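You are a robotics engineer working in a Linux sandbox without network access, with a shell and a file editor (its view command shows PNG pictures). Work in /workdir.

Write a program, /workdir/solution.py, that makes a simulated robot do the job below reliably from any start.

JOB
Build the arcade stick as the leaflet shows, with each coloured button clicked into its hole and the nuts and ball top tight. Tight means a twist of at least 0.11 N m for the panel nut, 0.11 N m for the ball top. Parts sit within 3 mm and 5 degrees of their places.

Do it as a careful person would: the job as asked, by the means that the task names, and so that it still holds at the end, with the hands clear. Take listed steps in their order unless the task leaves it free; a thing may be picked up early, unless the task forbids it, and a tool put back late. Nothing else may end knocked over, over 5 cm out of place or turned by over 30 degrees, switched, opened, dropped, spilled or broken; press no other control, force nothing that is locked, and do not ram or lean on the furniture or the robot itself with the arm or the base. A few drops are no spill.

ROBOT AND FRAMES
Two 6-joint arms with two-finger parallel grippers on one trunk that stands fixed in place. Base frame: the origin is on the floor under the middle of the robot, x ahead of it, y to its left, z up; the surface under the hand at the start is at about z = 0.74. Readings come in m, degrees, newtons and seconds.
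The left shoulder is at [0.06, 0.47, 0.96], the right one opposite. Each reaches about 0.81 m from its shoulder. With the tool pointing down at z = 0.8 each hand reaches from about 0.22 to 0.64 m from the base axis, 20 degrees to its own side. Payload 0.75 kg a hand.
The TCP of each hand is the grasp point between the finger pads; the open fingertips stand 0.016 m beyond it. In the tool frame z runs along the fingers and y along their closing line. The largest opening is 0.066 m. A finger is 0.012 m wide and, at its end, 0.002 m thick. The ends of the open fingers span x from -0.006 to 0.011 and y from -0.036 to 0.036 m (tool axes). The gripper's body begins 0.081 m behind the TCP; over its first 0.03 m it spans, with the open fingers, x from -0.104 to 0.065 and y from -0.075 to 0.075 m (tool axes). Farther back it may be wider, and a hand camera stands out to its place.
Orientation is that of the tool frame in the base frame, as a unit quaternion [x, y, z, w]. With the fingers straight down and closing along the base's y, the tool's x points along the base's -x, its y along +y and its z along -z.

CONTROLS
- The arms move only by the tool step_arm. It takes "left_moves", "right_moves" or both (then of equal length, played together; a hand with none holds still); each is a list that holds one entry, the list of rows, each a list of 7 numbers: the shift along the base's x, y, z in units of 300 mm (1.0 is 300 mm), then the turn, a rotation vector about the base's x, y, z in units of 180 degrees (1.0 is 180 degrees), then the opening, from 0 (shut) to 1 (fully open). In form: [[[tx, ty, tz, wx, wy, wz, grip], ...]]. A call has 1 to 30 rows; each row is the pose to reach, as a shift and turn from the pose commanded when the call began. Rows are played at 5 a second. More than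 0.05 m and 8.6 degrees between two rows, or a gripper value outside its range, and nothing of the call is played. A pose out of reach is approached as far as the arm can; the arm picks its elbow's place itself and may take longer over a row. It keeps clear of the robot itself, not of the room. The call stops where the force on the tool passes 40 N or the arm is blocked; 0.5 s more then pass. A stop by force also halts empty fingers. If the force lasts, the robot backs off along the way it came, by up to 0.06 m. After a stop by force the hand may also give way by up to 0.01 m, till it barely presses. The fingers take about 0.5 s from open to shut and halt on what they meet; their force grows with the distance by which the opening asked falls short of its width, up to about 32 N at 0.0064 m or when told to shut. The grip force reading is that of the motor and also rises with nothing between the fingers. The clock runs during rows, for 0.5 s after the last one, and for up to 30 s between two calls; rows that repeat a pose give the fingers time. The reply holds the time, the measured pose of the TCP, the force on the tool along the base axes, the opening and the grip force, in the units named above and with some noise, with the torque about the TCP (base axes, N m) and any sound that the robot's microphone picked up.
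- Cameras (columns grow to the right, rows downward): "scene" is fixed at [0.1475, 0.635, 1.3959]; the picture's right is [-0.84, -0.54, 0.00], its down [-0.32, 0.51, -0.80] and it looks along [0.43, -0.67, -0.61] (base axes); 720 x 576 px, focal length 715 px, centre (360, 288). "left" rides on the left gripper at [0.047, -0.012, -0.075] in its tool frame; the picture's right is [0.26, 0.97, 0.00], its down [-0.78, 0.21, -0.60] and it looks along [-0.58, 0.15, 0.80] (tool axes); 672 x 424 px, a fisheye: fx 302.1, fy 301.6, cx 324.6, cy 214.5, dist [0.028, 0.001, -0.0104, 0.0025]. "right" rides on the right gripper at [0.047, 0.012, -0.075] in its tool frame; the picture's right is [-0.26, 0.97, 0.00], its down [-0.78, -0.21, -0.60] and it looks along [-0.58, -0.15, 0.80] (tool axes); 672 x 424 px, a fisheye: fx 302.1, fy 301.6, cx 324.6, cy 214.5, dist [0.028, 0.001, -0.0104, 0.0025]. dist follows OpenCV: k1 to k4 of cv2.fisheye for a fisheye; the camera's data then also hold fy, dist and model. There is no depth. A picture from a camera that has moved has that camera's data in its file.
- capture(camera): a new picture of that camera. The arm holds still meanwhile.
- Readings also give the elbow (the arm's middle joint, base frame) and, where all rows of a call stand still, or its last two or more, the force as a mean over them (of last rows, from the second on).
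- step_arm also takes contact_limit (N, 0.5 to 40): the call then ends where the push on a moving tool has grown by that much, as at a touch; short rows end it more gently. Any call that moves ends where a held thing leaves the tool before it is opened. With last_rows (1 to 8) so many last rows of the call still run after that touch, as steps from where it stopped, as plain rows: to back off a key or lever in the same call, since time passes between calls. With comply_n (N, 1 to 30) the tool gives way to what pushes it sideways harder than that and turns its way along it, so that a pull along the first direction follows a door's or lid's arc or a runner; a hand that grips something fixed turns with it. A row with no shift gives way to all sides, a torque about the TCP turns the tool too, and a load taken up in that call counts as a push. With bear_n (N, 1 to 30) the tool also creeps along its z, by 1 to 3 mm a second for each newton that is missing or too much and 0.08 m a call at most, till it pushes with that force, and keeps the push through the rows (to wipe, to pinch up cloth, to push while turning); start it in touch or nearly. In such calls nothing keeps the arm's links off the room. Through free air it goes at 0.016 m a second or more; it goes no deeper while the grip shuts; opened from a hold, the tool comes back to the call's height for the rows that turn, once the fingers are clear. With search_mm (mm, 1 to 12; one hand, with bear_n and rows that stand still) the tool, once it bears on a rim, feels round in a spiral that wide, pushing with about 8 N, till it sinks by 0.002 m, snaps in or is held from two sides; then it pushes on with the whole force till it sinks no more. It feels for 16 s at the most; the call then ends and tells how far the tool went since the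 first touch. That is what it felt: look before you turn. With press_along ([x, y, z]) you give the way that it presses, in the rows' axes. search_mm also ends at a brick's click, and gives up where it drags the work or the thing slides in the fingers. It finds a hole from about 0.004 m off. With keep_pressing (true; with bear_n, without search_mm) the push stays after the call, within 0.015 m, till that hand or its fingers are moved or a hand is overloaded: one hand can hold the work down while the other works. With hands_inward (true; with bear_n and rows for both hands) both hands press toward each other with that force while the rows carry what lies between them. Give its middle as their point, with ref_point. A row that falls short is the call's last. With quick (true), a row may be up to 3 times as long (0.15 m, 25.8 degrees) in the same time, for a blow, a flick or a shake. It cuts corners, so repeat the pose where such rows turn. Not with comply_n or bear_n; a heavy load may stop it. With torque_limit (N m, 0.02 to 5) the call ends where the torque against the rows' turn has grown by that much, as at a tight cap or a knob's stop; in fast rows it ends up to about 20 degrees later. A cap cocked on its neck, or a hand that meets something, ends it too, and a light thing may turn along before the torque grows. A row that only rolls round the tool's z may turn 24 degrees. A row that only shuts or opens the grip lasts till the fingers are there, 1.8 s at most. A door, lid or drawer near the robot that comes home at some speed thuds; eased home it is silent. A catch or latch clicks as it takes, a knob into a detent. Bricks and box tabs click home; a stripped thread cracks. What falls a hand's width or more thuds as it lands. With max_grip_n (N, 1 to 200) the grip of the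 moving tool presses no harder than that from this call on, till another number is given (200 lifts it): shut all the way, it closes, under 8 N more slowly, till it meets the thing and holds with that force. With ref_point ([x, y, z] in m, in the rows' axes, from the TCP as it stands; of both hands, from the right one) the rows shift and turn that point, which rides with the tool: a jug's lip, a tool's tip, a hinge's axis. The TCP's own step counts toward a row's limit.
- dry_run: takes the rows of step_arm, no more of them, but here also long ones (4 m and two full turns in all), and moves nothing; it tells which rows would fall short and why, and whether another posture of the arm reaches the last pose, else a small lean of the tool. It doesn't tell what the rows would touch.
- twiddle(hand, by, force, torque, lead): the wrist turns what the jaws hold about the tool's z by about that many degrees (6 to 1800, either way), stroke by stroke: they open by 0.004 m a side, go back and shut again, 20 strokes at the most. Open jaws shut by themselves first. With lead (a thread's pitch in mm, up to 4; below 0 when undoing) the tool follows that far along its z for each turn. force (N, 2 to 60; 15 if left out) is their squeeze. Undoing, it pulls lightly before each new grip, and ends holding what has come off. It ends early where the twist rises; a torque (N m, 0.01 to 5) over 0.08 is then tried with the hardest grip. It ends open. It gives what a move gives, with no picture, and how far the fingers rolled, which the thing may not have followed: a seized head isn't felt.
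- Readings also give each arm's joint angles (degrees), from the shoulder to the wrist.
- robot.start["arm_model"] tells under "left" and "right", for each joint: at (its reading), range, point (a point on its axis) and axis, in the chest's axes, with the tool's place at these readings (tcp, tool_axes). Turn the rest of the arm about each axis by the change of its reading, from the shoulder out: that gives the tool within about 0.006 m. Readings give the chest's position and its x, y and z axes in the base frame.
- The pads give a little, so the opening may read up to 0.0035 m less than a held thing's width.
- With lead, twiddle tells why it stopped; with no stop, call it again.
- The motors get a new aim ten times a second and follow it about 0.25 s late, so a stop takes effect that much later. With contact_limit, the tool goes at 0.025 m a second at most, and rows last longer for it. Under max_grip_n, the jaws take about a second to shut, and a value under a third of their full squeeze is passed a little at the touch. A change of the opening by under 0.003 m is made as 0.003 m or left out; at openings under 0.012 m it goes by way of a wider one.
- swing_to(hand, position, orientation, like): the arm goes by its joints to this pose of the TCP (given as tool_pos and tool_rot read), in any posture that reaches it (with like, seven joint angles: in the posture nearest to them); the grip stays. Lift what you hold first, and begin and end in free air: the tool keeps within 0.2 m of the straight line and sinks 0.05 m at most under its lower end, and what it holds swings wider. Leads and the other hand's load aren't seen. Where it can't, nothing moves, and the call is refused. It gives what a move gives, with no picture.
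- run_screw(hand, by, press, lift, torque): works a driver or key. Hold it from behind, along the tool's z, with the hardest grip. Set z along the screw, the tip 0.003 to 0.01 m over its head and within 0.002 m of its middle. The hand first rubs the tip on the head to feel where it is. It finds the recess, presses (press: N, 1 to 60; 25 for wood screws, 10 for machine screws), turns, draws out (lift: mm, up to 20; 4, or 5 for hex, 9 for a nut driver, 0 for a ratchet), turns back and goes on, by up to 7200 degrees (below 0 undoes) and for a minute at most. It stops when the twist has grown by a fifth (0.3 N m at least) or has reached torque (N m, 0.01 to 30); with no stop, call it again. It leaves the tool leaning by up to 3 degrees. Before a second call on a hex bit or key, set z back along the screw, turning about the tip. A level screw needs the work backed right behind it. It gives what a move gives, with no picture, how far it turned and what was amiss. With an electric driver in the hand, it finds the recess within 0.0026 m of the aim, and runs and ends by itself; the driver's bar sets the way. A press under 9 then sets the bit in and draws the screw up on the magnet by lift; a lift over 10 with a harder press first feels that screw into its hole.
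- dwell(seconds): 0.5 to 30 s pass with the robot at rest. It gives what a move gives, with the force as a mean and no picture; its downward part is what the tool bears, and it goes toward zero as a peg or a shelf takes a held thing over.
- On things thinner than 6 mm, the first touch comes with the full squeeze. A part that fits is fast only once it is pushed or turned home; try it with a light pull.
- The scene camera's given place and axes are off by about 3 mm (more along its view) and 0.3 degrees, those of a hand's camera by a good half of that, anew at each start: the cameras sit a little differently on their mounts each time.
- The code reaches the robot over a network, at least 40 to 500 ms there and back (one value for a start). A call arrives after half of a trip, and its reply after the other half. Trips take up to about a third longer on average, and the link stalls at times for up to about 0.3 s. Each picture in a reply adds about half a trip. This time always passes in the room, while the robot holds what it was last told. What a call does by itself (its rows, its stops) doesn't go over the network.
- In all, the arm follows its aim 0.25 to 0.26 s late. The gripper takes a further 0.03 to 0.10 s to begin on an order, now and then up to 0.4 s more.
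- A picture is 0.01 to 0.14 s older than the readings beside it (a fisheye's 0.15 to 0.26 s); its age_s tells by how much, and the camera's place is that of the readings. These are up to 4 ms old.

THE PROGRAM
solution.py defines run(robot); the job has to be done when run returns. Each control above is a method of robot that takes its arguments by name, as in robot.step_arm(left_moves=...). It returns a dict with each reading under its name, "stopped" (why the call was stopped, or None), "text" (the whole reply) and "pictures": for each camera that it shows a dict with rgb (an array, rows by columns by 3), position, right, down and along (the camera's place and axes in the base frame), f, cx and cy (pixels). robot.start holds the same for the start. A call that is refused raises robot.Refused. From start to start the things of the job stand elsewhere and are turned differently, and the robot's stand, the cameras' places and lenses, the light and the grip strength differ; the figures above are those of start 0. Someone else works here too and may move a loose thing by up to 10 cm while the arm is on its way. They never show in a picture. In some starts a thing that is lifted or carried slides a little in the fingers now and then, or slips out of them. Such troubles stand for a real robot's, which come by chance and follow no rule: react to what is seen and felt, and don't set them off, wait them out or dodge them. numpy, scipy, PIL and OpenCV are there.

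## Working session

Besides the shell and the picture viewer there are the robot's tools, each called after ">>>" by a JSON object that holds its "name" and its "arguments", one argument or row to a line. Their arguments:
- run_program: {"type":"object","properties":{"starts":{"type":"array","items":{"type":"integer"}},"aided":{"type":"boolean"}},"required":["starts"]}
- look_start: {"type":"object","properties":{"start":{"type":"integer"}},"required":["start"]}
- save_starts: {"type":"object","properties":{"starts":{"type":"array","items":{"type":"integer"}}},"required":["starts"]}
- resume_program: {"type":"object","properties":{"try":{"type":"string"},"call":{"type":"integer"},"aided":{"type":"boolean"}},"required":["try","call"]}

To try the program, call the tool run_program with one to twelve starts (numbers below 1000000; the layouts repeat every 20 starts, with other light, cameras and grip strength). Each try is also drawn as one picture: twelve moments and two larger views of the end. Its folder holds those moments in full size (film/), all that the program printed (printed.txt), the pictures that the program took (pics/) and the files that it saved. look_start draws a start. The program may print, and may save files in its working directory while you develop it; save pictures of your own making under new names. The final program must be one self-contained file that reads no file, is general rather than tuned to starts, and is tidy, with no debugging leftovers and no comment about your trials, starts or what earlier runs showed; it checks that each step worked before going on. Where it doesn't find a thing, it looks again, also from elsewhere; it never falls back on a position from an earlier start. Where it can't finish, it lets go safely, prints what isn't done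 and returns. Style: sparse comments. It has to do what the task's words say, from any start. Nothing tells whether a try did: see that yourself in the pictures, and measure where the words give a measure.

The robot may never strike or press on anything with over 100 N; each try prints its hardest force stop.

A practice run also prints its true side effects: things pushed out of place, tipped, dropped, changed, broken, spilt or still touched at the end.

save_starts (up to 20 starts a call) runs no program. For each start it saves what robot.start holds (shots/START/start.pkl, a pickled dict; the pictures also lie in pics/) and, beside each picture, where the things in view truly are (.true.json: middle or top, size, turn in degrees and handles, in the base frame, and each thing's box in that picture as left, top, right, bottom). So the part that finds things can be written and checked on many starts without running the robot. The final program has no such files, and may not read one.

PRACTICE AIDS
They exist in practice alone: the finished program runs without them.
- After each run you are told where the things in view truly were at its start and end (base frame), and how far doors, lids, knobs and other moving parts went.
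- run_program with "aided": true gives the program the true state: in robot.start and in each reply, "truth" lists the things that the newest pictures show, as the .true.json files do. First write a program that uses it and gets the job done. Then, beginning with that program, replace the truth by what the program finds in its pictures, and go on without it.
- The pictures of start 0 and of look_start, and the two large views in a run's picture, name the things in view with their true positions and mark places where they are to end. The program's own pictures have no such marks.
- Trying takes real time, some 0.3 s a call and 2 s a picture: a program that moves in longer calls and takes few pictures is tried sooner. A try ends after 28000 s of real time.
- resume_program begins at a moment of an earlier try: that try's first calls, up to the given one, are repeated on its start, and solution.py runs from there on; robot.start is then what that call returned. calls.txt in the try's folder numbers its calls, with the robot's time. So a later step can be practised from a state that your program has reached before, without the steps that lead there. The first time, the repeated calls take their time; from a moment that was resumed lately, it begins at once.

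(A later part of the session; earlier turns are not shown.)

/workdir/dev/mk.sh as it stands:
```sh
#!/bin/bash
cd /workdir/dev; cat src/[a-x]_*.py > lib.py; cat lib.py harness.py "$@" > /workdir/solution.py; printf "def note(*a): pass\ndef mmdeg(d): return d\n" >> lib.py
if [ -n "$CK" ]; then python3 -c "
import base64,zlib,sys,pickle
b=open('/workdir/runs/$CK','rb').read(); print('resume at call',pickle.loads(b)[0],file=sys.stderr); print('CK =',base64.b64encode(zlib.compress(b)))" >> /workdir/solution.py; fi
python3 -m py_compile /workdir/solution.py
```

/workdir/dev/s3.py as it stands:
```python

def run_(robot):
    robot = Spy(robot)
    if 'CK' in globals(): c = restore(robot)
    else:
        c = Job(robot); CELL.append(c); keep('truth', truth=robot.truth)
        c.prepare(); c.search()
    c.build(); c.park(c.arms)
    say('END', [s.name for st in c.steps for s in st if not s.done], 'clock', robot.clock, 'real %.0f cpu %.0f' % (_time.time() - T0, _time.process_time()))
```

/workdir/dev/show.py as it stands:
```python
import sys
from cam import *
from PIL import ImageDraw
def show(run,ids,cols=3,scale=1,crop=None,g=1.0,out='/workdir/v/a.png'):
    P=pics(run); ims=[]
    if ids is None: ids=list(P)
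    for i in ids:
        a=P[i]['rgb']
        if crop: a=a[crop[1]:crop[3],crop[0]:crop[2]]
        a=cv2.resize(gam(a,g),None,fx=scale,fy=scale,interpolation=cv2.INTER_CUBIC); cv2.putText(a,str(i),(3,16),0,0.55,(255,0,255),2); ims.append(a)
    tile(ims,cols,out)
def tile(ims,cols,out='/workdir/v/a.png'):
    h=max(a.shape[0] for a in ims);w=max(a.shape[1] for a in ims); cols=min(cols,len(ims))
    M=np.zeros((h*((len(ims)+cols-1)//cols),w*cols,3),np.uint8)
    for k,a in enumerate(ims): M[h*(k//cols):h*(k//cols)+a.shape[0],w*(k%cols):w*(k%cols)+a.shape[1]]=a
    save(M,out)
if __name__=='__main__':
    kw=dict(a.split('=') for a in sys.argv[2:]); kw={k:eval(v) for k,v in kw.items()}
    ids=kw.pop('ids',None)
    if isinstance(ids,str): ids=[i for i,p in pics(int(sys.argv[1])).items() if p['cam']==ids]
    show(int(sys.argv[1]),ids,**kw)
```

View /workdir/runs/045_start141/film.png

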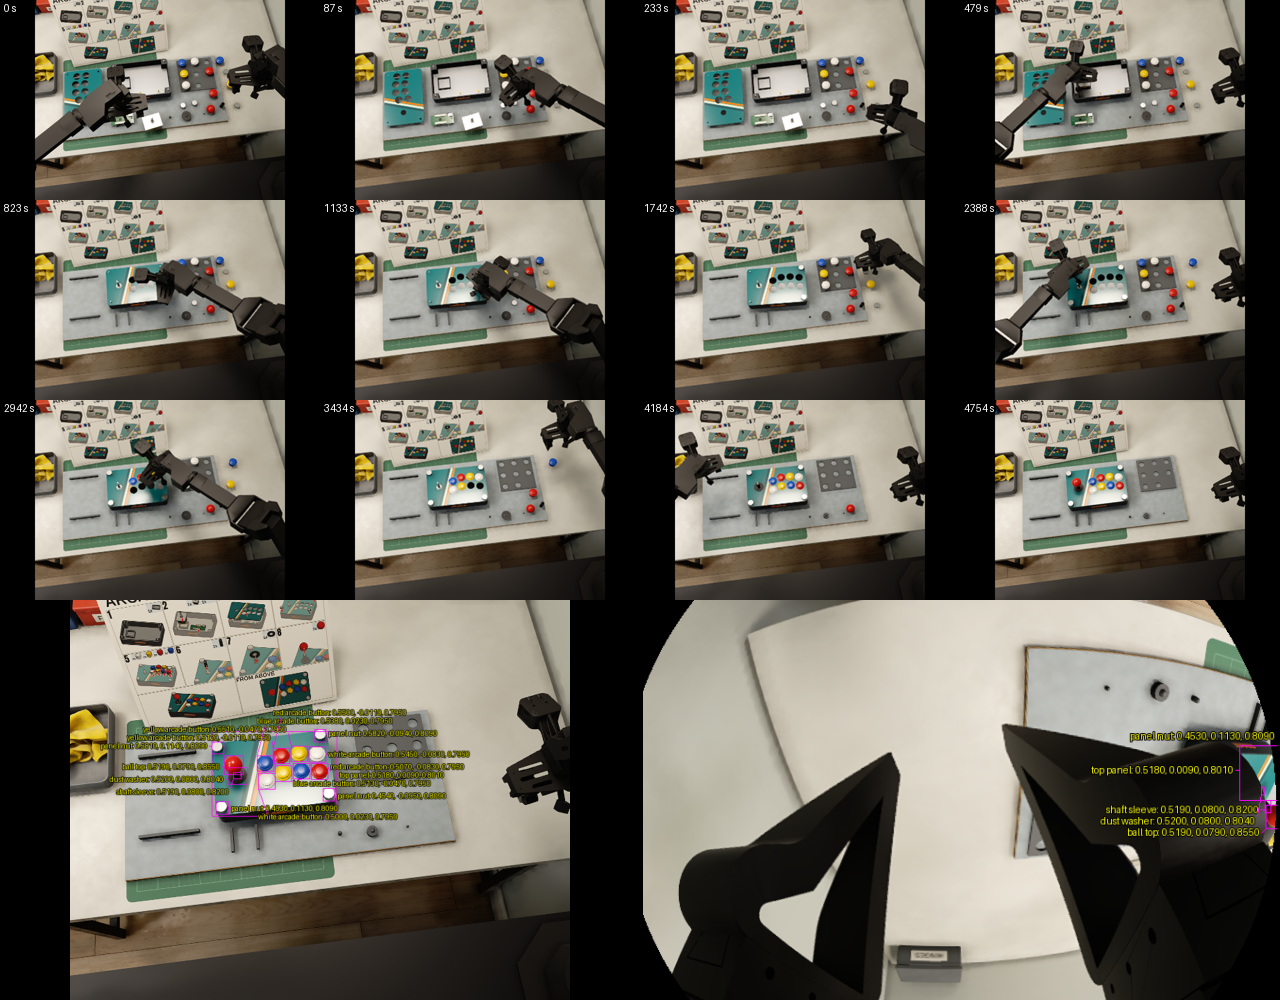

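```bash
cd /workdir/dev; cp -r src src_v12; ./mk.sh common.py s3.py
```

```text
(no output)
```

>>> {"name": "run_program", "arguments": {
  "starts": [160,163,166,167,171,173,176,177,178,179,161,164]
}}

```text
start 160: the program ran to its end; ended at 3834 s after 1516 calls; force stops 0; side effects: none; picture: runs/046_start160/film.png
truly, at the start (base frame, m): encoder board middle [0.45, 0.08, 0.766], turned -90.0 degrees; joystick unit middle [0.371, -0.024, 0.789], turned 121.0 degrees; top panel middle [0.565, 0.228, 0.765], turned 0.0 degrees; shaft sleeve middle [0.662, -0.243, 0.768], turned -132.0 degrees; dust washer middle [0.433, -0.175, 0.761], turned -90.0 degrees; panel nut middle [0.444, -0.274, 0.756], turned 51.0 degrees; panel nut middle [0.499, -0.39, 0.746], turned -75.0 degrees; panel nut middle [0.505, -0.195, 0.756], turned 139.0 degrees; panel nut middle [0.494, -0.296, 0.756], turned 81.0 degrees; blue arcade button middle [0.663, -0.3, 0.765], turned -90.0 degrees; red arcade button middle [0.559, -0.246, 0.765], turned -90.0 degrees; yellow arcade button middle [0.427, -0.321, 0.765], turned 91.0 degrees; white arcade button middle [0.559, -0.192, 0.765], turned -56.0 degrees; white arcade button middle [0.452, -0.394, 0.755], turned -95.0 degrees; yellow arcade button middle [0.611, -0.192, 0.765], turned -90.0 degrees; blue arcade button middle [0.672, -0.377, 0.755], turned -144.0 degrees
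truly, at the end (base frame, m): top panel middle [0.552, 0.021, 0.801], turned -94.0 degrees; shaft sleeve middle [0.558, 0.091, 0.82], turned -78.0 degrees; dust washer middle [0.558, 0.091, 0.804], turned -15.0 degrees; panel nut middle [0.495, 0.129, 0.809], turned 131.0 degrees; panel nut middle [0.623, 0.121, 0.809], turned 68.0 degrees; panel nut middle [0.481, -0.078, 0.809], turned 162.0 degrees; panel nut middle [0.609, -0.087, 0.809], turned 172.0 degrees; blue arcade button middle [0.573, 0.033, 0.795], turned -40.0 degrees; red arcade button middle [0.534, -0.07, 0.795], turned -81.0 degrees; yellow arcade button middle [0.545, 0.001, 0.795], turned -173.0 degrees; white arcade button middle [0.572, -0.073, 0.795], turned -60.0 degrees; white arcade button middle [0.535, 0.036, 0.795], turned -179.0 degrees; yellow arcade button middle [0.58, -0.037, 0.795], turned -79.0 degrees; blue arcade button middle [0.542, -0.035, 0.795], turned -109.0 degrees; red arcade button middle [0.582, -0.002, 0.795], turned 143.0 degrees; ball top middle [0.558, 0.091, 0.855], turned 173.0 degrees

start 163: the program ran to its end; ended at 3734 s after 1400 calls; force stops 0; side effects: none; picture: runs/046_start163/film.png
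truly, at the start (base frame, m): encoder board middle [0.35, 0.08, 0.766], turned -90.0 degrees; joystick unit middle [0.269, -0.03, 0.789], turned -161.0 degrees; top panel middle [0.465, 0.228, 0.765], turned 0.0 degrees; shaft sleeve middle [0.363, -0.111, 0.768], turned 145.0 degrees; dust washer middle [0.333, -0.175, 0.761], turned -90.0 degrees; panel nut middle [0.426, -0.212, 0.756], turned -175.0 degrees; panel nut middle [0.397, -0.209, 0.756], turned -90.0 degrees; panel nut middle [0.341, -0.3, 0.756], turned -22.0 degrees; panel nut middle [0.383, -0.307, 0.756], turned -33.0 degrees; blue arcade button middle [0.487, -0.36, 0.755], turned 76.0 degrees; red arcade button middle [0.346, -0.371, 0.755], turned 8.0 degrees; yellow arcade button middle [0.511, -0.246, 0.765], turned -90.0 degrees; white arcade button middle [0.563, -0.246, 0.765], turned -90.0 degrees; white arcade button middle [0.332, -0.232, 0.765], turned -49.0 degrees; yellow arcade button middle [0.511, -0.192, 0.765], turned -90.0 degrees; blue arcade button middle [0.386, -0.254, 0.765], turned 4.0 degrees
truly, at the end (base frame, m): top panel middle [0.489, -0.011, 0.801], turned -87.0 degrees; shaft sleeve middle [0.488, 0.059, 0.82], turned 168.0 degrees; dust washer middle [0.488, 0.059, 0.804], turned -168.0 degrees; panel nut middle [0.429, -0.117, 0.809], turned -112.0 degrees; panel nut middle [0.557, -0.112, 0.809], turned 3.0 degrees; panel nut middle [0.548, 0.096, 0.809], turned 47.0 degrees; panel nut middle [0.42, 0.091, 0.809], turned -71.0 degrees; blue arcade button middle [0.485, -0.067, 0.795], turned 123.0 degrees; red arcade button middle [0.481, -0.103, 0.795], turned -138.0 degrees; yellow arcade button middle [0.484, -0.031, 0.795], turned -42.0 degrees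; white arcade button middle [0.519, -0.102, 0.795], turned -112.0 degrees; white arcade button middle [0.47, 0.002, 0.795], turned 33.0 degrees; yellow arcade button middle [0.523, -0.065, 0.795], turned -78.0 degrees; blue arcade button middle [0.508, 0.004, 0.795], turned 81.0 degrees; red arcade button middle [0.522, -0.029, 0.795], turned -4.0 degrees; ball top middle [0.488, 0.059, 0.855], turned -154.0 degrees

start 166: the program ran to its end; ended at 3528 s after 1389 calls; force stops 0; side effects: none; picture: runs/046_start166/film.png
truly, at the start (base frame, m): encoder board middle [0.35, 0.08, 0.766], turned -90.0 degrees; joystick unit middle [0.3, -0.044, 0.794], turned -152.0 degrees; top panel middle [0.465, 0.228, 0.765], turned 0.0 degrees; shaft sleeve middle [0.514, -0.392, 0.758], turned -78.0 degrees; dust washer middle [0.333, -0.175, 0.761], turned -90.0 degrees; panel nut middle [0.379, -0.126, 0.756], turned -66.0 degrees; panel nut middle [0.569, -0.389, 0.746], turned 5.0 degrees; panel nut middle [0.413, -0.232, 0.756], turned -173.0 degrees; panel nut middle [0.397, -0.365, 0.746], turned 71.0 degrees; blue arcade button middle [0.563, -0.3, 0.765], turned -90.0 degrees; red arcade button middle [0.447, -0.389, 0.755], turned -137.0 degrees; yellow arcade button middle [0.511, -0.246, 0.765], turned -90.0 degrees; white arcade button middle [0.402, -0.283, 0.765], turned -131.0 degrees; white arcade button middle [0.459, -0.192, 0.765], turned -90.0 degrees; yellow arcade button middle [0.346, -0.37, 0.755], turned 108.0 degrees; blue arcade button middle [0.563, -0.192, 0.765], turned -90.0 degrees
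truly, at the end (base frame, m): top panel middle [0.489, -0.011, 0.801], turned -87.0 degrees; shaft sleeve middle [0.488, 0.06, 0.82], turned -104.0 degrees; dust washer middle [0.488, 0.06, 0.804], turned -163.0 degrees; panel nut middle [0.43, -0.118, 0.809], turned -54.0 degrees; panel nut middle [0.549, 0.096, 0.809], turned 101.0 degrees; panel nut middle [0.557, -0.112, 0.809], turned -87.0 degrees; panel nut middle [0.421, 0.09, 0.809], turned -145.0 degrees; blue arcade button middle [0.485, -0.068, 0.795], turned -22.0 degrees; red arcade button middle [0.481, -0.104, 0.795], turned -111.0 degrees; yellow arcade button middle [0.523, -0.066, 0.795], turned -67.0 degrees; white arcade button middle [0.47, 0.002, 0.795], turned -40.0 degrees; white arcade button middle [0.519, -0.102, 0.795], turned -98.0 degrees; yellow arcade button middle [0.484, -0.032, 0.795], turned -119.0 degrees; blue arcade button middle [0.508, 0.003, 0.795], turned -43.0 degrees; red arcade button middle [0.522, -0.03, 0.795], turned -13.0 degrees; ball top middle [0.488, 0.06, 0.855], turned -14.0 degrees

start 167: the program ran to its end; ended at 3778 s after 1394 calls; force stops 0; side effects: none; picture: runs/046_start167/film.png
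truly, at the start (base frame, m): encoder board middle [0.3, 0.08, 0.766], turned -90.0 degrees; joystick unit middle [0.259, -0.077, 0.794], turned -45.0 degrees; top panel middle [0.415, 0.228, 0.765], turned 0.0 degrees; shaft sleeve middle [0.38, -0.149, 0.768], turned 173.0 degrees; dust washer middle [0.283, -0.175, 0.761], turned -90.0 degrees; panel nut middle [0.347, -0.156, 0.756], turned -90.0 degrees; panel nut middle [0.498, -0.347, 0.752], turned 23.0 degrees; panel nut middle [0.333, -0.106, 0.756], turned -118.0 degrees; panel nut middle [0.316, -0.31, 0.756], turned -53.0 degrees; blue arcade button middle [0.377, -0.353, 0.757], turned -4.0 degrees; red arcade button middle [0.409, -0.246, 0.765], turned -90.0 degrees; yellow arcade button middle [0.461, -0.246, 0.765], turned -90.0 degrees; white arcade button middle [0.513, -0.246, 0.765], turned -90.0 degrees; white arcade button middle [0.409, -0.192, 0.765], turned -90.0 degrees; yellow arcade button middle [0.461, -0.192, 0.765], turned -90.0 degrees; blue arcade button middle [0.315, -0.24, 0.765], turned -125.0 degrees
truly, at the end (base frame, m): top panel middle [0.446, -0.014, 0.801], turned -89.0 degrees; shaft sleeve middle [0.447, 0.057, 0.82], turned 131.0 degrees; dust washer middle [0.447, 0.057, 0.804], turned -172.0 degrees; panel nut middle [0.512, -0.116, 0.809], turned -79.0 degrees; panel nut middle [0.508, 0.092, 0.809], turned -158.0 degrees; panel nut middle [0.384, -0.118, 0.809], turned -84.0 degrees; panel nut middle [0.38, 0.09, 0.809], turned -99.0 degrees; blue arcade button middle [0.441, -0.07, 0.795], turned 22.0 degrees; red arcade button middle [0.478, -0.033, 0.795], turned -93.0 degrees; yellow arcade button middle [0.44, -0.034, 0.795], turned -64.0 degrees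; white arcade button middle [0.428, 0.0, 0.795], turned -99.0 degrees; white arcade button middle [0.474, -0.105, 0.795], turned -88.0 degrees; yellow arcade button middle [0.479, -0.069, 0.795], turned -89.0 degrees; blue arcade button middle [0.466, 0.001, 0.795], turned 170.0 degrees; red arcade button middle [0.436, -0.106, 0.795], turned 11.0 degrees; ball top middle [0.446, 0.057, 0.855], turned -78.0 degrees

start 171: the program ran to its end; ended at 83 s after 30 calls; force stops 0; side effects: none; picture: runs/046_start171/film.png
truly, at the start (base frame, m): encoder board middle [0.35, 0.08, 0.766], turned -90.0 degrees; joystick unit middle [0.274, -0.027, 0.79], turned -115.0 degrees; top panel middle [0.465, 0.228, 0.765], turned 0.0 degrees; shaft sleeve middle [0.337, -0.11, 0.768], turned -90.0 degrees; dust washer middle [0.333, -0.175, 0.761], turned -90.0 degrees; panel nut middle [0.389, -0.136, 0.756], turned 171.0 degrees; panel nut middle [0.41, -0.186, 0.756], turned 172.0 degrees; panel nut middle [0.355, -0.27, 0.756], turned 33.0 degrees; panel nut middle [0.336, -0.332, 0.756], turned 145.0 degrees; blue arcade button middle [0.522, -0.362, 0.755], turned -136.0 degrees; red arcade button middle [0.346, -0.393, 0.755], turned 140.0 degrees; yellow arcade button middle [0.413, -0.333, 0.765], turned 100.0 degrees; white arcade button middle [0.563, -0.246, 0.765], turned -90.0 degrees; white arcade button middle [0.422, -0.256, 0.765], turned -17.0 degrees; yellow arcade button middle [0.511, -0.192, 0.765], turned -90.0 degrees; blue arcade button middle [0.563, -0.192, 0.765], turned -90.0 degrees
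truly, at the end (base frame, m): encoder board middle [0.35, 0.08, 0.766], turned -90.0 degrees; joystick unit middle [0.274, -0.027, 0.79], turned -115.0 degrees; top panel middle [0.465, 0.228, 0.765], turned 0.0 degrees; shaft sleeve middle [0.337, -0.11, 0.768], turned -90.0 degrees; dust washer middle [0.333, -0.175, 0.761], turned -90.0 degrees; panel nut middle [0.389, -0.136, 0.756], turned 171.0 degrees; panel nut middle [0.41, -0.186, 0.756], turned 172.0 degrees; panel nut middle [0.355, -0.27, 0.756], turned 33.0 degrees; panel nut middle [0.336, -0.332, 0.756], turned 145.0 degrees; blue arcade button middle [0.522, -0.362, 0.755], turned -136.0 degrees; red arcade button middle [0.346, -0.393, 0.755], turned 140.0 degrees; yellow arcade button middle [0.413, -0.333, 0.765], turned 100.0 degrees; white arcade button middle [0.563, -0.246, 0.765], turned -90.0 degrees; white arcade button middle [0.422, -0.256, 0.765], turned -17.0 degrees; yellow arcade button middle [0.511, -0.192, 0.765], turned -90.0 degrees; blue arcade button middle [0.563, -0.192, 0.765], turned -90.0 degrees
crash

start 173: the program ran to its end; ended at 4172 s after 1617 calls; force stops 0; side effects: none; picture: runs/046_start173/film.png
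truly, at the start (base frame, m): encoder board middle [0.4, 0.08, 0.766], turned -90.0 degrees; joystick unit middle [0.315, -0.005, 0.784], turned 3.0 degrees; top panel middle [0.515, 0.228, 0.765], turned 0.0 degrees; dust washer middle [0.383, -0.175, 0.761], turned -90.0 degrees; panel nut middle [0.428, -0.109, 0.756], turned 63.0 degrees; panel nut middle [0.457, -0.235, 0.756], turned 89.0 degrees; panel nut middle [0.617, -0.385, 0.746], turned 133.0 degrees; panel nut middle [0.417, -0.309, 0.756], turned -135.0 degrees; blue arcade button middle [0.613, -0.3, 0.765], turned -90.0 degrees; red arcade button middle [0.473, -0.361, 0.755], turned 165.0 degrees; yellow arcade button middle [0.532, -0.382, 0.755], turned -50.0 degrees; white arcade button middle [0.444, -0.161, 0.765], turned 95.0 degrees; white arcade button middle [0.509, -0.192, 0.765], turned -90.0 degrees; yellow arcade button middle [0.561, -0.192, 0.765], turned -90.0 degrees; blue arcade button middle [0.613, -0.192, 0.765], turned -90.0 degrees; red arcade button middle [0.396, -0.358, 0.755], turned -164.0 degrees
truly, at the end (base frame, m): top panel middle [0.525, 0.006, 0.801], turned -90.0 degrees; shaft sleeve middle [0.526, 0.076, 0.82], turned -152.0 degrees; dust washer middle [0.526, 0.076, 0.804], turned 8.0 degrees; panel nut middle [0.589, -0.097, 0.809], turned 19.0 degrees; panel nut middle [0.461, -0.098, 0.809], turned 119.0 degrees; panel nut middle [0.587, 0.111, 0.809], turned -136.0 degrees; panel nut middle [0.459, 0.11, 0.809], turned -121.0 degrees; blue arcade button middle [0.519, -0.05, 0.795], turned -65.0 degrees; red arcade button middle [0.557, -0.014, 0.795], turned 122.0 degrees; yellow arcade button middle [0.519, -0.014, 0.795], turned -74.0 degrees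; white arcade button middle [0.507, 0.02, 0.795], turned 164.0 degrees; white arcade button middle [0.552, -0.086, 0.795], turned -119.0 degrees; yellow arcade button middle [0.557, -0.05, 0.795], turned -109.0 degrees; red arcade button middle [0.514, -0.086, 0.795], turned 157.0 degrees; ball top middle [0.526, 0.076, 0.855], turned 1.0 degrees

start 176: the program ran to its end; ended at 3709 s after 1415 calls; force stops 0; side effects: none; picture: runs/046_start176/film.png
truly, at the start (base frame, m): encoder board middle [0.4, 0.08, 0.766], turned -90.0 degrees; joystick unit middle [0.422, -0.027, 0.794], turned 1.0 degrees; top panel middle [0.515, 0.228, 0.765], turned 0.0 degrees; shaft sleeve middle [0.419, -0.12, 0.768], turned 23.0 degrees; dust washer middle [0.383, -0.175, 0.761], turned -90.0 degrees; panel nut middle [0.49, -0.16, 0.756], turned 140.0 degrees; panel nut middle [0.425, -0.378, 0.746], turned 113.0 degrees; panel nut middle [0.599, -0.379, 0.746], turned 161.0 degrees; panel nut middle [0.384, -0.364, 0.746], turned 101.0 degrees; blue arcade button middle [0.528, -0.353, 0.756], turned 171.0 degrees; red arcade button middle [0.509, -0.246, 0.765], turned -90.0 degrees; yellow arcade button middle [0.561, -0.246, 0.765], turned -90.0 degrees; white arcade button middle [0.613, -0.246, 0.765], turned -90.0 degrees; white arcade button middle [0.47, -0.369, 0.755], turned 174.0 degrees; yellow arcade button middle [0.561, -0.192, 0.765], turned -90.0 degrees; blue arcade button middle [0.613, -0.192, 0.765], turned -90.0 degrees
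truly, at the end (base frame, m): top panel middle [0.516, 0.013, 0.801], turned -90.0 degrees; shaft sleeve middle [0.519, 0.083, 0.82], turned 54.0 degrees; dust washer middle [0.519, 0.083, 0.804], turned 7.0 degrees; panel nut middle [0.452, -0.09, 0.809], turned 93.0 degrees; panel nut middle [0.453, 0.118, 0.809], turned -158.0 degrees; panel nut middle [0.58, -0.091, 0.809], turned -114.0 degrees; panel nut middle [0.581, 0.117, 0.809], turned -154.0 degrees; blue arcade button middle [0.51, -0.043, 0.795], turned -120.0 degrees; red arcade button middle [0.548, -0.008, 0.795], turned -9.0 degrees; yellow arcade button middle [0.51, -0.007, 0.795], turned -25.0 degrees; white arcade button middle [0.542, -0.079, 0.795], turned -90.0 degrees; white arcade button middle [0.499, 0.027, 0.795], turned -76.0 degrees; yellow arcade button middle [0.548, -0.044, 0.795], turned -45.0 degrees; blue arcade button middle [0.537, 0.027, 0.795], turned -46.0 degrees; red arcade button middle [0.504, -0.079, 0.795], turned -70.0 degrees; ball top middle [0.519, 0.084, 0.855], turned 104.0 degrees

start 177: the program ran to its end; ended at 3836 s after 1529 calls; force stops 0; side effects: none; picture: runs/046_start177/film.png
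truly, at the start (base frame, m): encoder board middle [0.35, 0.08, 0.766], turned -90.0 degrees; joystick unit middle [0.224, -0.04, 0.762], turned -94.0 degrees; top panel middle [0.465, 0.228, 0.765], turned 0.0 degrees; shaft sleeve middle [0.328, -0.126, 0.768], turned 160.0 degrees; dust washer middle [0.333, -0.175, 0.761], turned -90.0 degrees; panel nut middle [0.354, -0.382, 0.746], turned -22.0 degrees; panel nut middle [0.405, -0.197, 0.756], turned -7.0 degrees; panel nut middle [0.41, -0.28, 0.756], turned -21.0 degrees; panel nut middle [0.35, -0.236, 0.756], turned -8.0 degrees; blue arcade button middle [0.563, -0.3, 0.765], turned -90.0 degrees; red arcade button middle [0.459, -0.246, 0.765], turned -90.0 degrees; yellow arcade button middle [0.483, -0.36, 0.755], turned -16.0 degrees; white arcade button middle [0.422, -0.373, 0.755], turned -103.0 degrees; white arcade button middle [0.459, -0.192, 0.765], turned -90.0 degrees; yellow arcade button middle [0.379, -0.116, 0.765], turned 20.0 degrees; blue arcade button middle [0.542, -0.374, 0.755], turned 43.0 degrees
truly, at the end (base frame, m): top panel middle [0.494, -0.012, 0.801], turned -89.0 degrees; shaft sleeve middle [0.495, 0.059, 0.82], turned -172.0 degrees; dust washer middle [0.495, 0.059, 0.804], turned -3.0 degrees; panel nut middle [0.557, 0.093, 0.809], turned 51.0 degrees; panel nut middle [0.431, -0.116, 0.809], turned 11.0 degrees; panel nut middle [0.559, -0.115, 0.809], turned -61.0 degrees; panel nut middle [0.429, 0.092, 0.809], turned -100.0 degrees; blue arcade button middle [0.514, 0.002, 0.795], turned -25.0 degrees; red arcade button middle [0.527, -0.032, 0.795], turned -125.0 degrees; yellow arcade button middle [0.489, -0.032, 0.795], turned -17.0 degrees;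 white arcade button middle [0.476, 0.001, 0.795], turned -141.0 degrees; white arcade button middle [0.522, -0.104, 0.795], turned -95.0 degrees; yellow arcade button middle [0.527, -0.068, 0.795], turned 9.0 degrees; blue arcade button middle [0.489, -0.068, 0.795], turned 74.0 degrees; red arcade button middle [0.484, -0.104, 0.795], turned -69.0 degrees; ball top middle [0.495, 0.059, 0.855], turned 151.0 degrees
the joystick does not go into its place

start 178: the program ran to its end; ended at 3588 s after 1383 calls; force stops 0; side effects: none; picture: runs/046_start178/film.png
truly, at the start (base frame, m): encoder board middle [0.35, 0.08, 0.766], turned -90.0 degrees; joystick unit middle [0.35, -0.032, 0.794], turned -90.0 degrees; top panel middle [0.465, 0.228, 0.765], turned 0.0 degrees; shaft sleeve middle [0.359, -0.102, 0.768], turned -56.0 degrees; dust washer middle [0.333, -0.175, 0.761], turned -90.0 degrees; panel nut middle [0.397, -0.156, 0.756], turned -90.0 degrees; panel nut middle [0.487, -0.384, 0.746], turned 16.0 degrees; panel nut middle [0.434, -0.375, 0.746], turned -8.0 degrees; panel nut middle [0.382, -0.258, 0.756], turned -177.0 degrees; blue arcade button middle [0.563, -0.3, 0.765], turned -90.0 degrees; red arcade button middle [0.426, -0.201, 0.765], turned 88.0 degrees; yellow arcade button middle [0.511, -0.246, 0.765], turned -90.0 degrees; white arcade button middle [0.513, -0.192, 0.767], turned 81.0 degrees; white arcade button middle [0.569, -0.393, 0.755], turned -36.0 degrees; yellow arcade button middle [0.393, -0.303, 0.765], turned 99.0 degrees; blue arcade button middle [0.563, -0.192, 0.765], turned -90.0 degrees
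truly, at the end (base frame, m): top panel middle [0.492, -0.012, 0.801], turned -89.0 degrees; shaft sleeve middle [0.493, 0.059, 0.82], turned -42.0 degrees; dust washer middle [0.493, 0.059, 0.804], turned -167.0 degrees; panel nut middle [0.43, -0.117, 0.809], turned -65.0 degrees; panel nut middle [0.554, 0.094, 0.809], turned 101.0 degrees; panel nut middle [0.426, 0.091, 0.809], turned -22.0 degrees; panel nut middle [0.558, -0.114, 0.809], turned -80.0 degrees; blue arcade button middle [0.488, -0.068, 0.795], turned -28.0 degrees; red arcade button middle [0.525, -0.031, 0.795], turned 165.0 degrees; yellow arcade button middle [0.526, -0.067, 0.795], turned -39.0 degrees; white arcade button middle [0.474, 0.002, 0.795], turned 104.0 degrees; white arcade button middle [0.521, -0.103, 0.795], turned -10.0 degrees; yellow arcade button middle [0.487, -0.032, 0.795], turned -165.0 degrees; blue arcade button middle [0.512, 0.003, 0.795], turned -34.0 degrees; red arcade button middle [0.483, -0.104, 0.795], turned 139.0 degrees; ball top middle [0.493, 0.059, 0.855], turned 42.0 degrees

start 179: the program ran to its end; ended at 3548 s after 1407 calls; force stops 0; side effects: none; picture: runs/046_start179/film.png
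truly, at the start (base frame, m): encoder board middle [0.35, 0.08, 0.766], turned -90.0 degrees; joystick unit middle [0.305, -0.073, 0.794], turned 164.0 degrees; top panel middle [0.465, 0.228, 0.765], turned 0.0 degrees; shaft sleeve middle [0.363, -0.101, 0.768], turned -8.0 degrees; dust washer middle [0.333, -0.175, 0.761], turned -90.0 degrees; panel nut middle [0.401, -0.211, 0.756], turned -28.0 degrees; panel nut middle [0.563, -0.378, 0.746], turned -21.0 degrees; panel nut middle [0.336, -0.393, 0.746], turned 132.0 degrees; panel nut middle [0.395, -0.125, 0.756], turned 82.0 degrees; blue arcade button middle [0.563, -0.3, 0.765], turned -90.0 degrees; red arcade button middle [0.397, -0.265, 0.765], turned -65.0 degrees; yellow arcade button middle [0.511, -0.246, 0.765], turned -90.0 degrees; white arcade button middle [0.563, -0.246, 0.765], turned -90.0 degrees; white arcade button middle [0.35, -0.337, 0.765], turned -173.0 degrees; yellow arcade button middle [0.511, -0.192, 0.765], turned -90.0 degrees; blue arcade button middle [0.563, -0.192, 0.765], turned -90.0 degrees
truly, at the end (base frame, m): top panel middle [0.489, -0.008, 0.801], turned -90.0 degrees; shaft sleeve middle [0.491, 0.063, 0.82], turned 22.0 degrees; dust washer middle [0.49, 0.063, 0.804], turned -6.0 degrees; panel nut middle [0.552, -0.112, 0.809], turned -71.0 degrees; panel nut middle [0.425, 0.097, 0.809], turned 108.0 degrees; panel nut middle [0.553, 0.096, 0.809], turned -161.0 degrees; panel nut middle [0.424, -0.111, 0.809], turned 132.0 degrees; blue arcade button middle [0.482, -0.064, 0.795], turned -20.0 degrees; red arcade button middle [0.521, -0.028, 0.795], turned -120.0 degrees; yellow arcade button middle [0.483, -0.028, 0.795], turned -61.0 degrees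; white arcade button middle [0.514, -0.1, 0.795], turned -105.0 degrees; white arcade button middle [0.471, 0.006, 0.795], turned 135.0 degrees; yellow arcade button middle [0.52, -0.064, 0.795], turned -81.0 degrees; blue arcade button middle [0.509, 0.006, 0.795], turned -90.0 degrees; red arcade button middle [0.476, -0.1, 0.795], turned 99.0 degrees; ball top middle [0.491, 0.063, 0.855], turned -136.0 degrees

start 161: the program ran to its end; ended at 4004 s after 1412 calls; force stops 0; side effects: none; picture: runs/046_start161/film.png
truly, at the start (base frame, m): encoder board middle [0.4, 0.08, 0.766], turned -90.0 degrees; joystick unit middle [0.369, -0.037, 0.794], turned 10.0 degrees; top panel middle [0.515, 0.228, 0.765], turned 0.0 degrees; shaft sleeve middle [0.407, -0.323, 0.768], turned -37.0 degrees; dust washer middle [0.383, -0.175, 0.761], turned -90.0 degrees; panel nut middle [0.428, -0.168, 0.756], turned 21.0 degrees; panel nut middle [0.559, -0.377, 0.746], turned -47.0 degrees; panel nut middle [0.405, -0.39, 0.746], turned -38.0 degrees; panel nut middle [0.433, -0.216, 0.756], turned 8.0 degrees; blue arcade button middle [0.61, -0.357, 0.755], turned 94.0 degrees; red arcade button middle [0.461, -0.297, 0.765], turned -62.0 degrees; yellow arcade button middle [0.495, -0.379, 0.755], turned 1.0 degrees; white arcade button middle [0.613, -0.246, 0.765], turned -90.0 degrees; white arcade button middle [0.509, -0.192, 0.765], turned -90.0 degrees; yellow arcade button middle [0.561, -0.192, 0.765], turned -90.0 degrees; blue arcade button middle [0.613, -0.192, 0.765], turned -90.0 degrees
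truly, at the end (base frame, m): top panel middle [0.521, 0.008, 0.801], turned -90.0 degrees; shaft sleeve middle [0.523, 0.079, 0.82], turned 84.0 degrees; dust washer middle [0.523, 0.079, 0.804], turned 4.0 degrees; panel nut middle [0.456, -0.095, 0.809], turned 39.0 degrees; panel nut middle [0.457, 0.113, 0.809], turned 34.0 degrees; panel nut middle [0.585, 0.112, 0.809], turned 45.0 degrees; panel nut middle [0.584, -0.096, 0.809], turned 91.0 degrees; blue arcade button middle [0.514, -0.048, 0.795], turned 135.0 degrees; red arcade button middle [0.508, -0.084, 0.795], turned -56.0 degrees; yellow arcade button middle [0.515, -0.012, 0.795], turned 101.0 degrees; white arcade button middle [0.503, 0.022, 0.795], turned -90.0 degrees; white arcade button middle [0.546, -0.084, 0.795], turned -50.0 degrees; yellow arcade button middle [0.552, -0.048, 0.795], turned -62.0 degrees; blue arcade button middle [0.541, 0.022, 0.795], turned -46.0 degrees; red arcade button middle [0.553, -0.012, 0.795], turned -15.0 degrees; ball top middle [0.523, 0.079, 0.855], turned -41.0 degrees

start 164: the program ran to its end; ended at 4598 s after 1716 calls; force stops 0; side effects: none; picture: runs/046_start164/film.png
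truly, at the start (base frame, m): encoder board middle [0.4, 0.08, 0.766], turned -90.0 degrees; joystick unit middle [0.311, 0.085, 0.788], turned 103.0 degrees; top panel middle [0.515, 0.228, 0.765], turned 0.0 degrees; shaft sleeve middle [0.408, -0.115, 0.768], turned -48.0 degrees; dust washer middle [0.383, -0.175, 0.761], turned -90.0 degrees; panel nut middle [0.457, -0.158, 0.756], turned -86.0 degrees; panel nut middle [0.447, -0.209, 0.756], turned -90.0 degrees; panel nut middle [0.39, -0.309, 0.756], turned -171.0 degrees; panel nut middle [0.447, -0.315, 0.756], turned -90.0 degrees; blue arcade button middle [0.62, -0.396, 0.755], turned -33.0 degrees; red arcade button middle [0.509, -0.246, 0.765], turned -90.0 degrees; yellow arcade button middle [0.531, -0.376, 0.755], turned 159.0 degrees; white arcade button middle [0.563, -0.376, 0.755], turned -67.0 degrees; white arcade button middle [0.445, -0.27, 0.765], turned -157.0 degrees; yellow arcade button middle [0.561, -0.192, 0.765], turned -90.0 degrees; blue arcade button middle [0.613, -0.192, 0.765], turned -90.0 degrees
truly, at the end (base frame, m): top panel middle [0.521, 0.007, 0.801], turned -91.0 degrees; shaft sleeve middle [0.524, 0.078, 0.82], turned -53.0 degrees; dust washer middle [0.524, 0.078, 0.804], turned 4.0 degrees; panel nut middle [0.454, -0.095, 0.809], turned -66.0 degrees; panel nut middle [0.582, -0.098, 0.809], turned -129.0 degrees; panel nut middle [0.587, 0.11, 0.809], turned -107.0 degrees; panel nut middle [0.459, 0.113, 0.809], turned -65.0 degrees; blue arcade button middle [0.513, -0.049, 0.795], turned 162.0 degrees; red arcade button middle [0.552, -0.014, 0.795], turned -127.0 degrees; yellow arcade button middle [0.514, -0.013, 0.795], turned -145.0 degrees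; white arcade button middle [0.503, 0.021, 0.795], turned 1.0 degrees; white arcade button middle [0.544, -0.086, 0.795], turned -108.0 degrees; yellow arcade button middle [0.551, -0.05, 0.795], turned -100.0 degrees; blue arcade button middle [0.541, 0.02, 0.795], turned -46.0 degrees; red arcade button middle [0.506, -0.085, 0.795], turned -71.0 degrees; ball top middle [0.524, 0.078, 0.855], turned 143.0 degrees
```

```bash
cd /workdir/dev; cat /workdir/runs/046_start171/out.txt | cut -c1-200 | tail -50; for s in 160 163 166 167 173 176 177 178 179 161 164; do echo "== $s: $(grep -c blocked /workdir/runs/046_start$s/out.txt) blocked; $(grep -E 'TROUBLE|END' /workdir/runs/046_start$s/out.txt | tr '\n' ';')"; done
```

```text
10 mount 0.9038360041882033
14 look left [-26.56  70.69 924.91] innov [-0.88 -2.56  0.31 -0.38 -1.09 -0.62] n 780 sh 0.77 sd [0.3  0.27 0.28] 
18 look left [-12.71  41.   891.31] innov [ 0.41  0.61 -0.26 -0.03  0.35 -0.01] n 729 sh 0.81 sd [0.14 0.2  0.11] 
22 look left [ -0.93 115.25 894.2 ] innov [0.17 0.09 0.05 0.15 0.4  0.02] n 753 sh 0.76 sd [0.18 0.1  0.16] 
25 look left [-20.21  23.15 896.47] innov [ 0.23  0.41 -0.56  0.01  0.17 -0.02] n 728 sh 0.77 sd [0.23 0.24 0.17] 
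28 look left [ -4.77  93.73 893.83] innov [-0.22  0.31 -0.14 -0.02  0.1  -0.06] n 591 sh 0.83 sd [0.22 0.14 0.13] 
30    >> step_arm stopped in row 30 (left hand): the arm was blocked; the commanded pose is now the measured one []
30 CRASH Traceback (most recent call last):
  File "solution.py", line 2174, in run
    try: run_(robot)
         ~~~~^^^^^^^
  File "solution.py", line 2184, in run_
    c.prepare(); c.search()
    ~~~~~~~~~^^
  File "solution.py", line 1458, in prepare
    self.travel(arm, viewpoint(arm, self.place(-90, -160 * arm.side, 750), 0.24, 10, 0, 0, self.obstacles()))
    ~~~~~~~~~~~^^^^^^^^^^^^^^^^^^^^^^^^^^^^^^^^^^^^^^^^^^^^^^^^^^^^^^^^^^^^^^^^^^^^^^^^^^^^^^^^^^^^^^^^^^^^^^
  File "solution.py", line 1342, in travel
    self.park([other for other in self.arms if other is not arm])
    ~~~~~~~~~^^^^^^^^^^^^^^^^^^^^^^^^^^^^^^^^^^^^^^^^^^^^^^^^^^^^
  File "solution.py", line 1348, in park
    self.fly(arm, self.home(arm))
    ~~~~~~~~^^^^^^^^^^^^^^^^^^^^^
  File "solution.py", line 1362, in fly
    arm.follow(arc + arm.line(T, 0.1, over), width)
    ~~~~~~~~~~^^^^^^^^^^^^^^^^^^^^^^^^^^^^^^^^^^^^^
  File "solution.py", line 719, in follow
    self.send(aims + aims[-1:] * 2 + [self.drive(path[-1], 0)] * rest, width, **options)
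    ~~~~~~~~~^^^^^^^^^^^^^^^^^^^^^^^^^^^^^^^^^^^^^^^^^^^^^^^^^^^^^^^^^^^^^^^^^^^^^^^^^^^
  File "solution.py", line 701, in send
    raise Trouble(f"the {self.name} hand did not get through: {reply['stopped'] or 'out of reach'}")
<run_path>.Trouble: the left hand did not get through: stopped in row 30 (left hand): the arm was blocked; the commanded pose is now the measured one

== 160: 4 blocked; 1516 END [] clock 3834.0 real 2594 cpu 136;
== 163: 5 blocked; 1400 END [] clock 3733.8 real 2633 cpu 176;
== 166: 7 blocked; 1389 END [] clock 3527.7 real 2400 cpu 129;
== 167: 1 blocked; 1394 END [] clock 3778.1 real 2669 cpu 164;
== 173: 13 blocked; 1617 END [] clock 4171.6 real 2839 cpu 144;
== 176: 7 blocked; 1415 END [] clock 3708.9 real 2616 cpu 166;
== 177: 13 blocked; 368 TROUBLE the joystick does not go into its place;1529 END [] clock 3836.3 real 2734 cpu 228;
== 178: 5 blocked; 1383 END [] clock 3587.6 real 2589 cpu 174;
== 179: 5 blocked; 1407 END [] clock 3547.5 real 2473 cpu 132;
== 161: 4 blocked; 1412 END [] clock 4003.9 real 2683 cpu 134;
== 164: 5 blocked; 1716 END [] clock 4598.2 real 3024 cpu 196;
```

View /workdir/runs/046_start173/film.png

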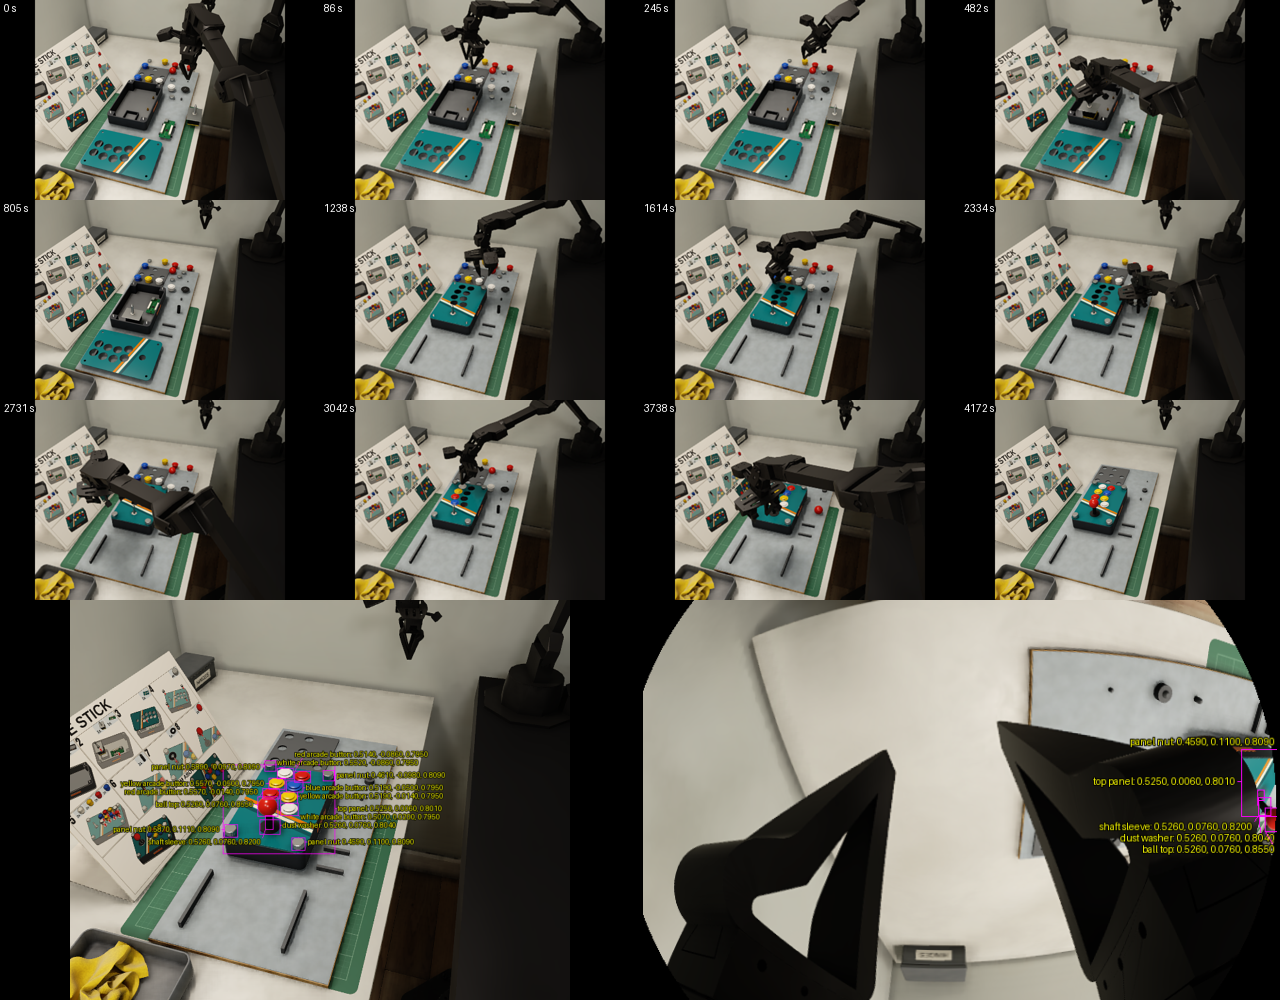

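```bash
cd /workdir/dev; cat t110.py; cat rl.py; python3 t110.py 46 171 28 31 left 2>&1 | cut -c1-250 | tail -50
```

```text
from rl import *
import sys
run,st,a,b=map(int,sys.argv[1:5]); h=sys.argv[5]
for t,n,kw in log(run,st):
    if t=='call' and a<=n<=b and kw['name']!='capture':
        r=kw['reply']; m=kw['kw'].get(h+'_moves'); print(n,kw['name'],np.array(r[h+'_tool_pos'])*1e3,'w',r[h+'_gripper_width'],'g',r[h+'_grasp_force'],'cmd',m and (len(m[0]),round(m[0][-1][6],2)),str(r['stopped'])[:20])
    if n>b: break
from lib import *
import pickle,glob
from show import tile,gam,save
np.set_printoptions(precision=2,suppress=True,linewidth=220)
def rdir(run,st='*'): return sorted(glob.glob(f'/workdir/runs/{run:03d}_start{st}'))[0]
def log(run,st='*'):
    with open(rdir(run,st)+'/log.pkl','rb') as f:
        while True:
            try: yield pickle.load(f)
            except (EOFError,pickle.UnpicklingError): return
def mkview(d):
    v=View(dict(rgb=d['rgb'],f=d['focal'][0],fy=d['focal'][1],cx=d['centre'][0],cy=d['centre'][1],dist=d['dist'],model='fisheye' if d['dist'] is not None else None),d['pose'])
    v.free=np.unpackbits(d['free'])[:v.free.size].reshape(v.free.shape).astype(bool); v.tool=d['tool']; v.width=d['width']; return v
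def entries(run,st='*',tag=None): return [(t,n,kw) for t,n,kw in log(run,st) if t!='call' and (tag is None or t==tag)]
def mmdeg(d): return np.r_[d[:3]*1e3,d[3:]/DEG]
def zoom(v,X,half,px=320,g=.6,things=(),others=(),up=EZ):
    X=np.array(X,float); d=unit(X-v.eye); ex=unit(np.cross(d,up)); ey=np.cross(d,ex); s=2*half/px; o=X-ex*half-ey*half
    G=o+np.arange(px)[None,:,None]*ex*s+np.arange(px)[:,None,None]*ey*s
    a=gam(cv2.remap(v.rgb,v.project(G).astype(np.float32),None,cv2.INTER_CUBIC),g)
    if things:
        P=seen_edges(v,things,others)[0]; r=P-v.eye; Q=v.eye+r*(((X-v.eye)@d)/(r@d))[:,None]-o
        for u in np.c_[Q@ex,Q@ey]/s:
            if np.abs(u).max()<3000: cv2.circle(a,tuple(np.round(u*16).astype(int)),18,(255,0,255),-1,cv2.LINE_AA,4)
    return a
def overlay(v,things=(),others=(),scale=1,g=.7,mask=False):
    a=cv2.resize(gam(v.rgb,g),None,fx=scale,fy=scale,interpolation=cv2.INTER_CUBIC)
    if mask:
        m=cv2.resize(v.free.astype(np.uint8),a.shape[1::-1]); a[cv2.morphologyEx(m,cv2.MORPH_GRADIENT,np.ones((2,2),np.uint8))>0]=(0,255,0)
    if things:
        for u in v.project(seen_edges(v,things,others)[0]): cv2.circle(a,tuple(np.round(((u+.5)*scale-.5)*16).astype(int)),14,(255,0,255),-1,cv2.LINE_AA,4)
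    return a
def label(a,s): cv2.putText(a,str(s),(3,14),0,0.5,(255,0,255),1); return a
class Fake:
    def __init__(s,st): s.start=pickle.load(open(f'/workdir/shots/{st%20}/start.pkl','rb'))
29 step_arm [487.1  94.  894.1] w 0.0659 g 0.0 cmd (3, 1.0) None
30 step_arm [464.1 804.2 941.3] w 0.0659 g 0.1 cmd (30, 1.0) stopped in row 30 (l
```

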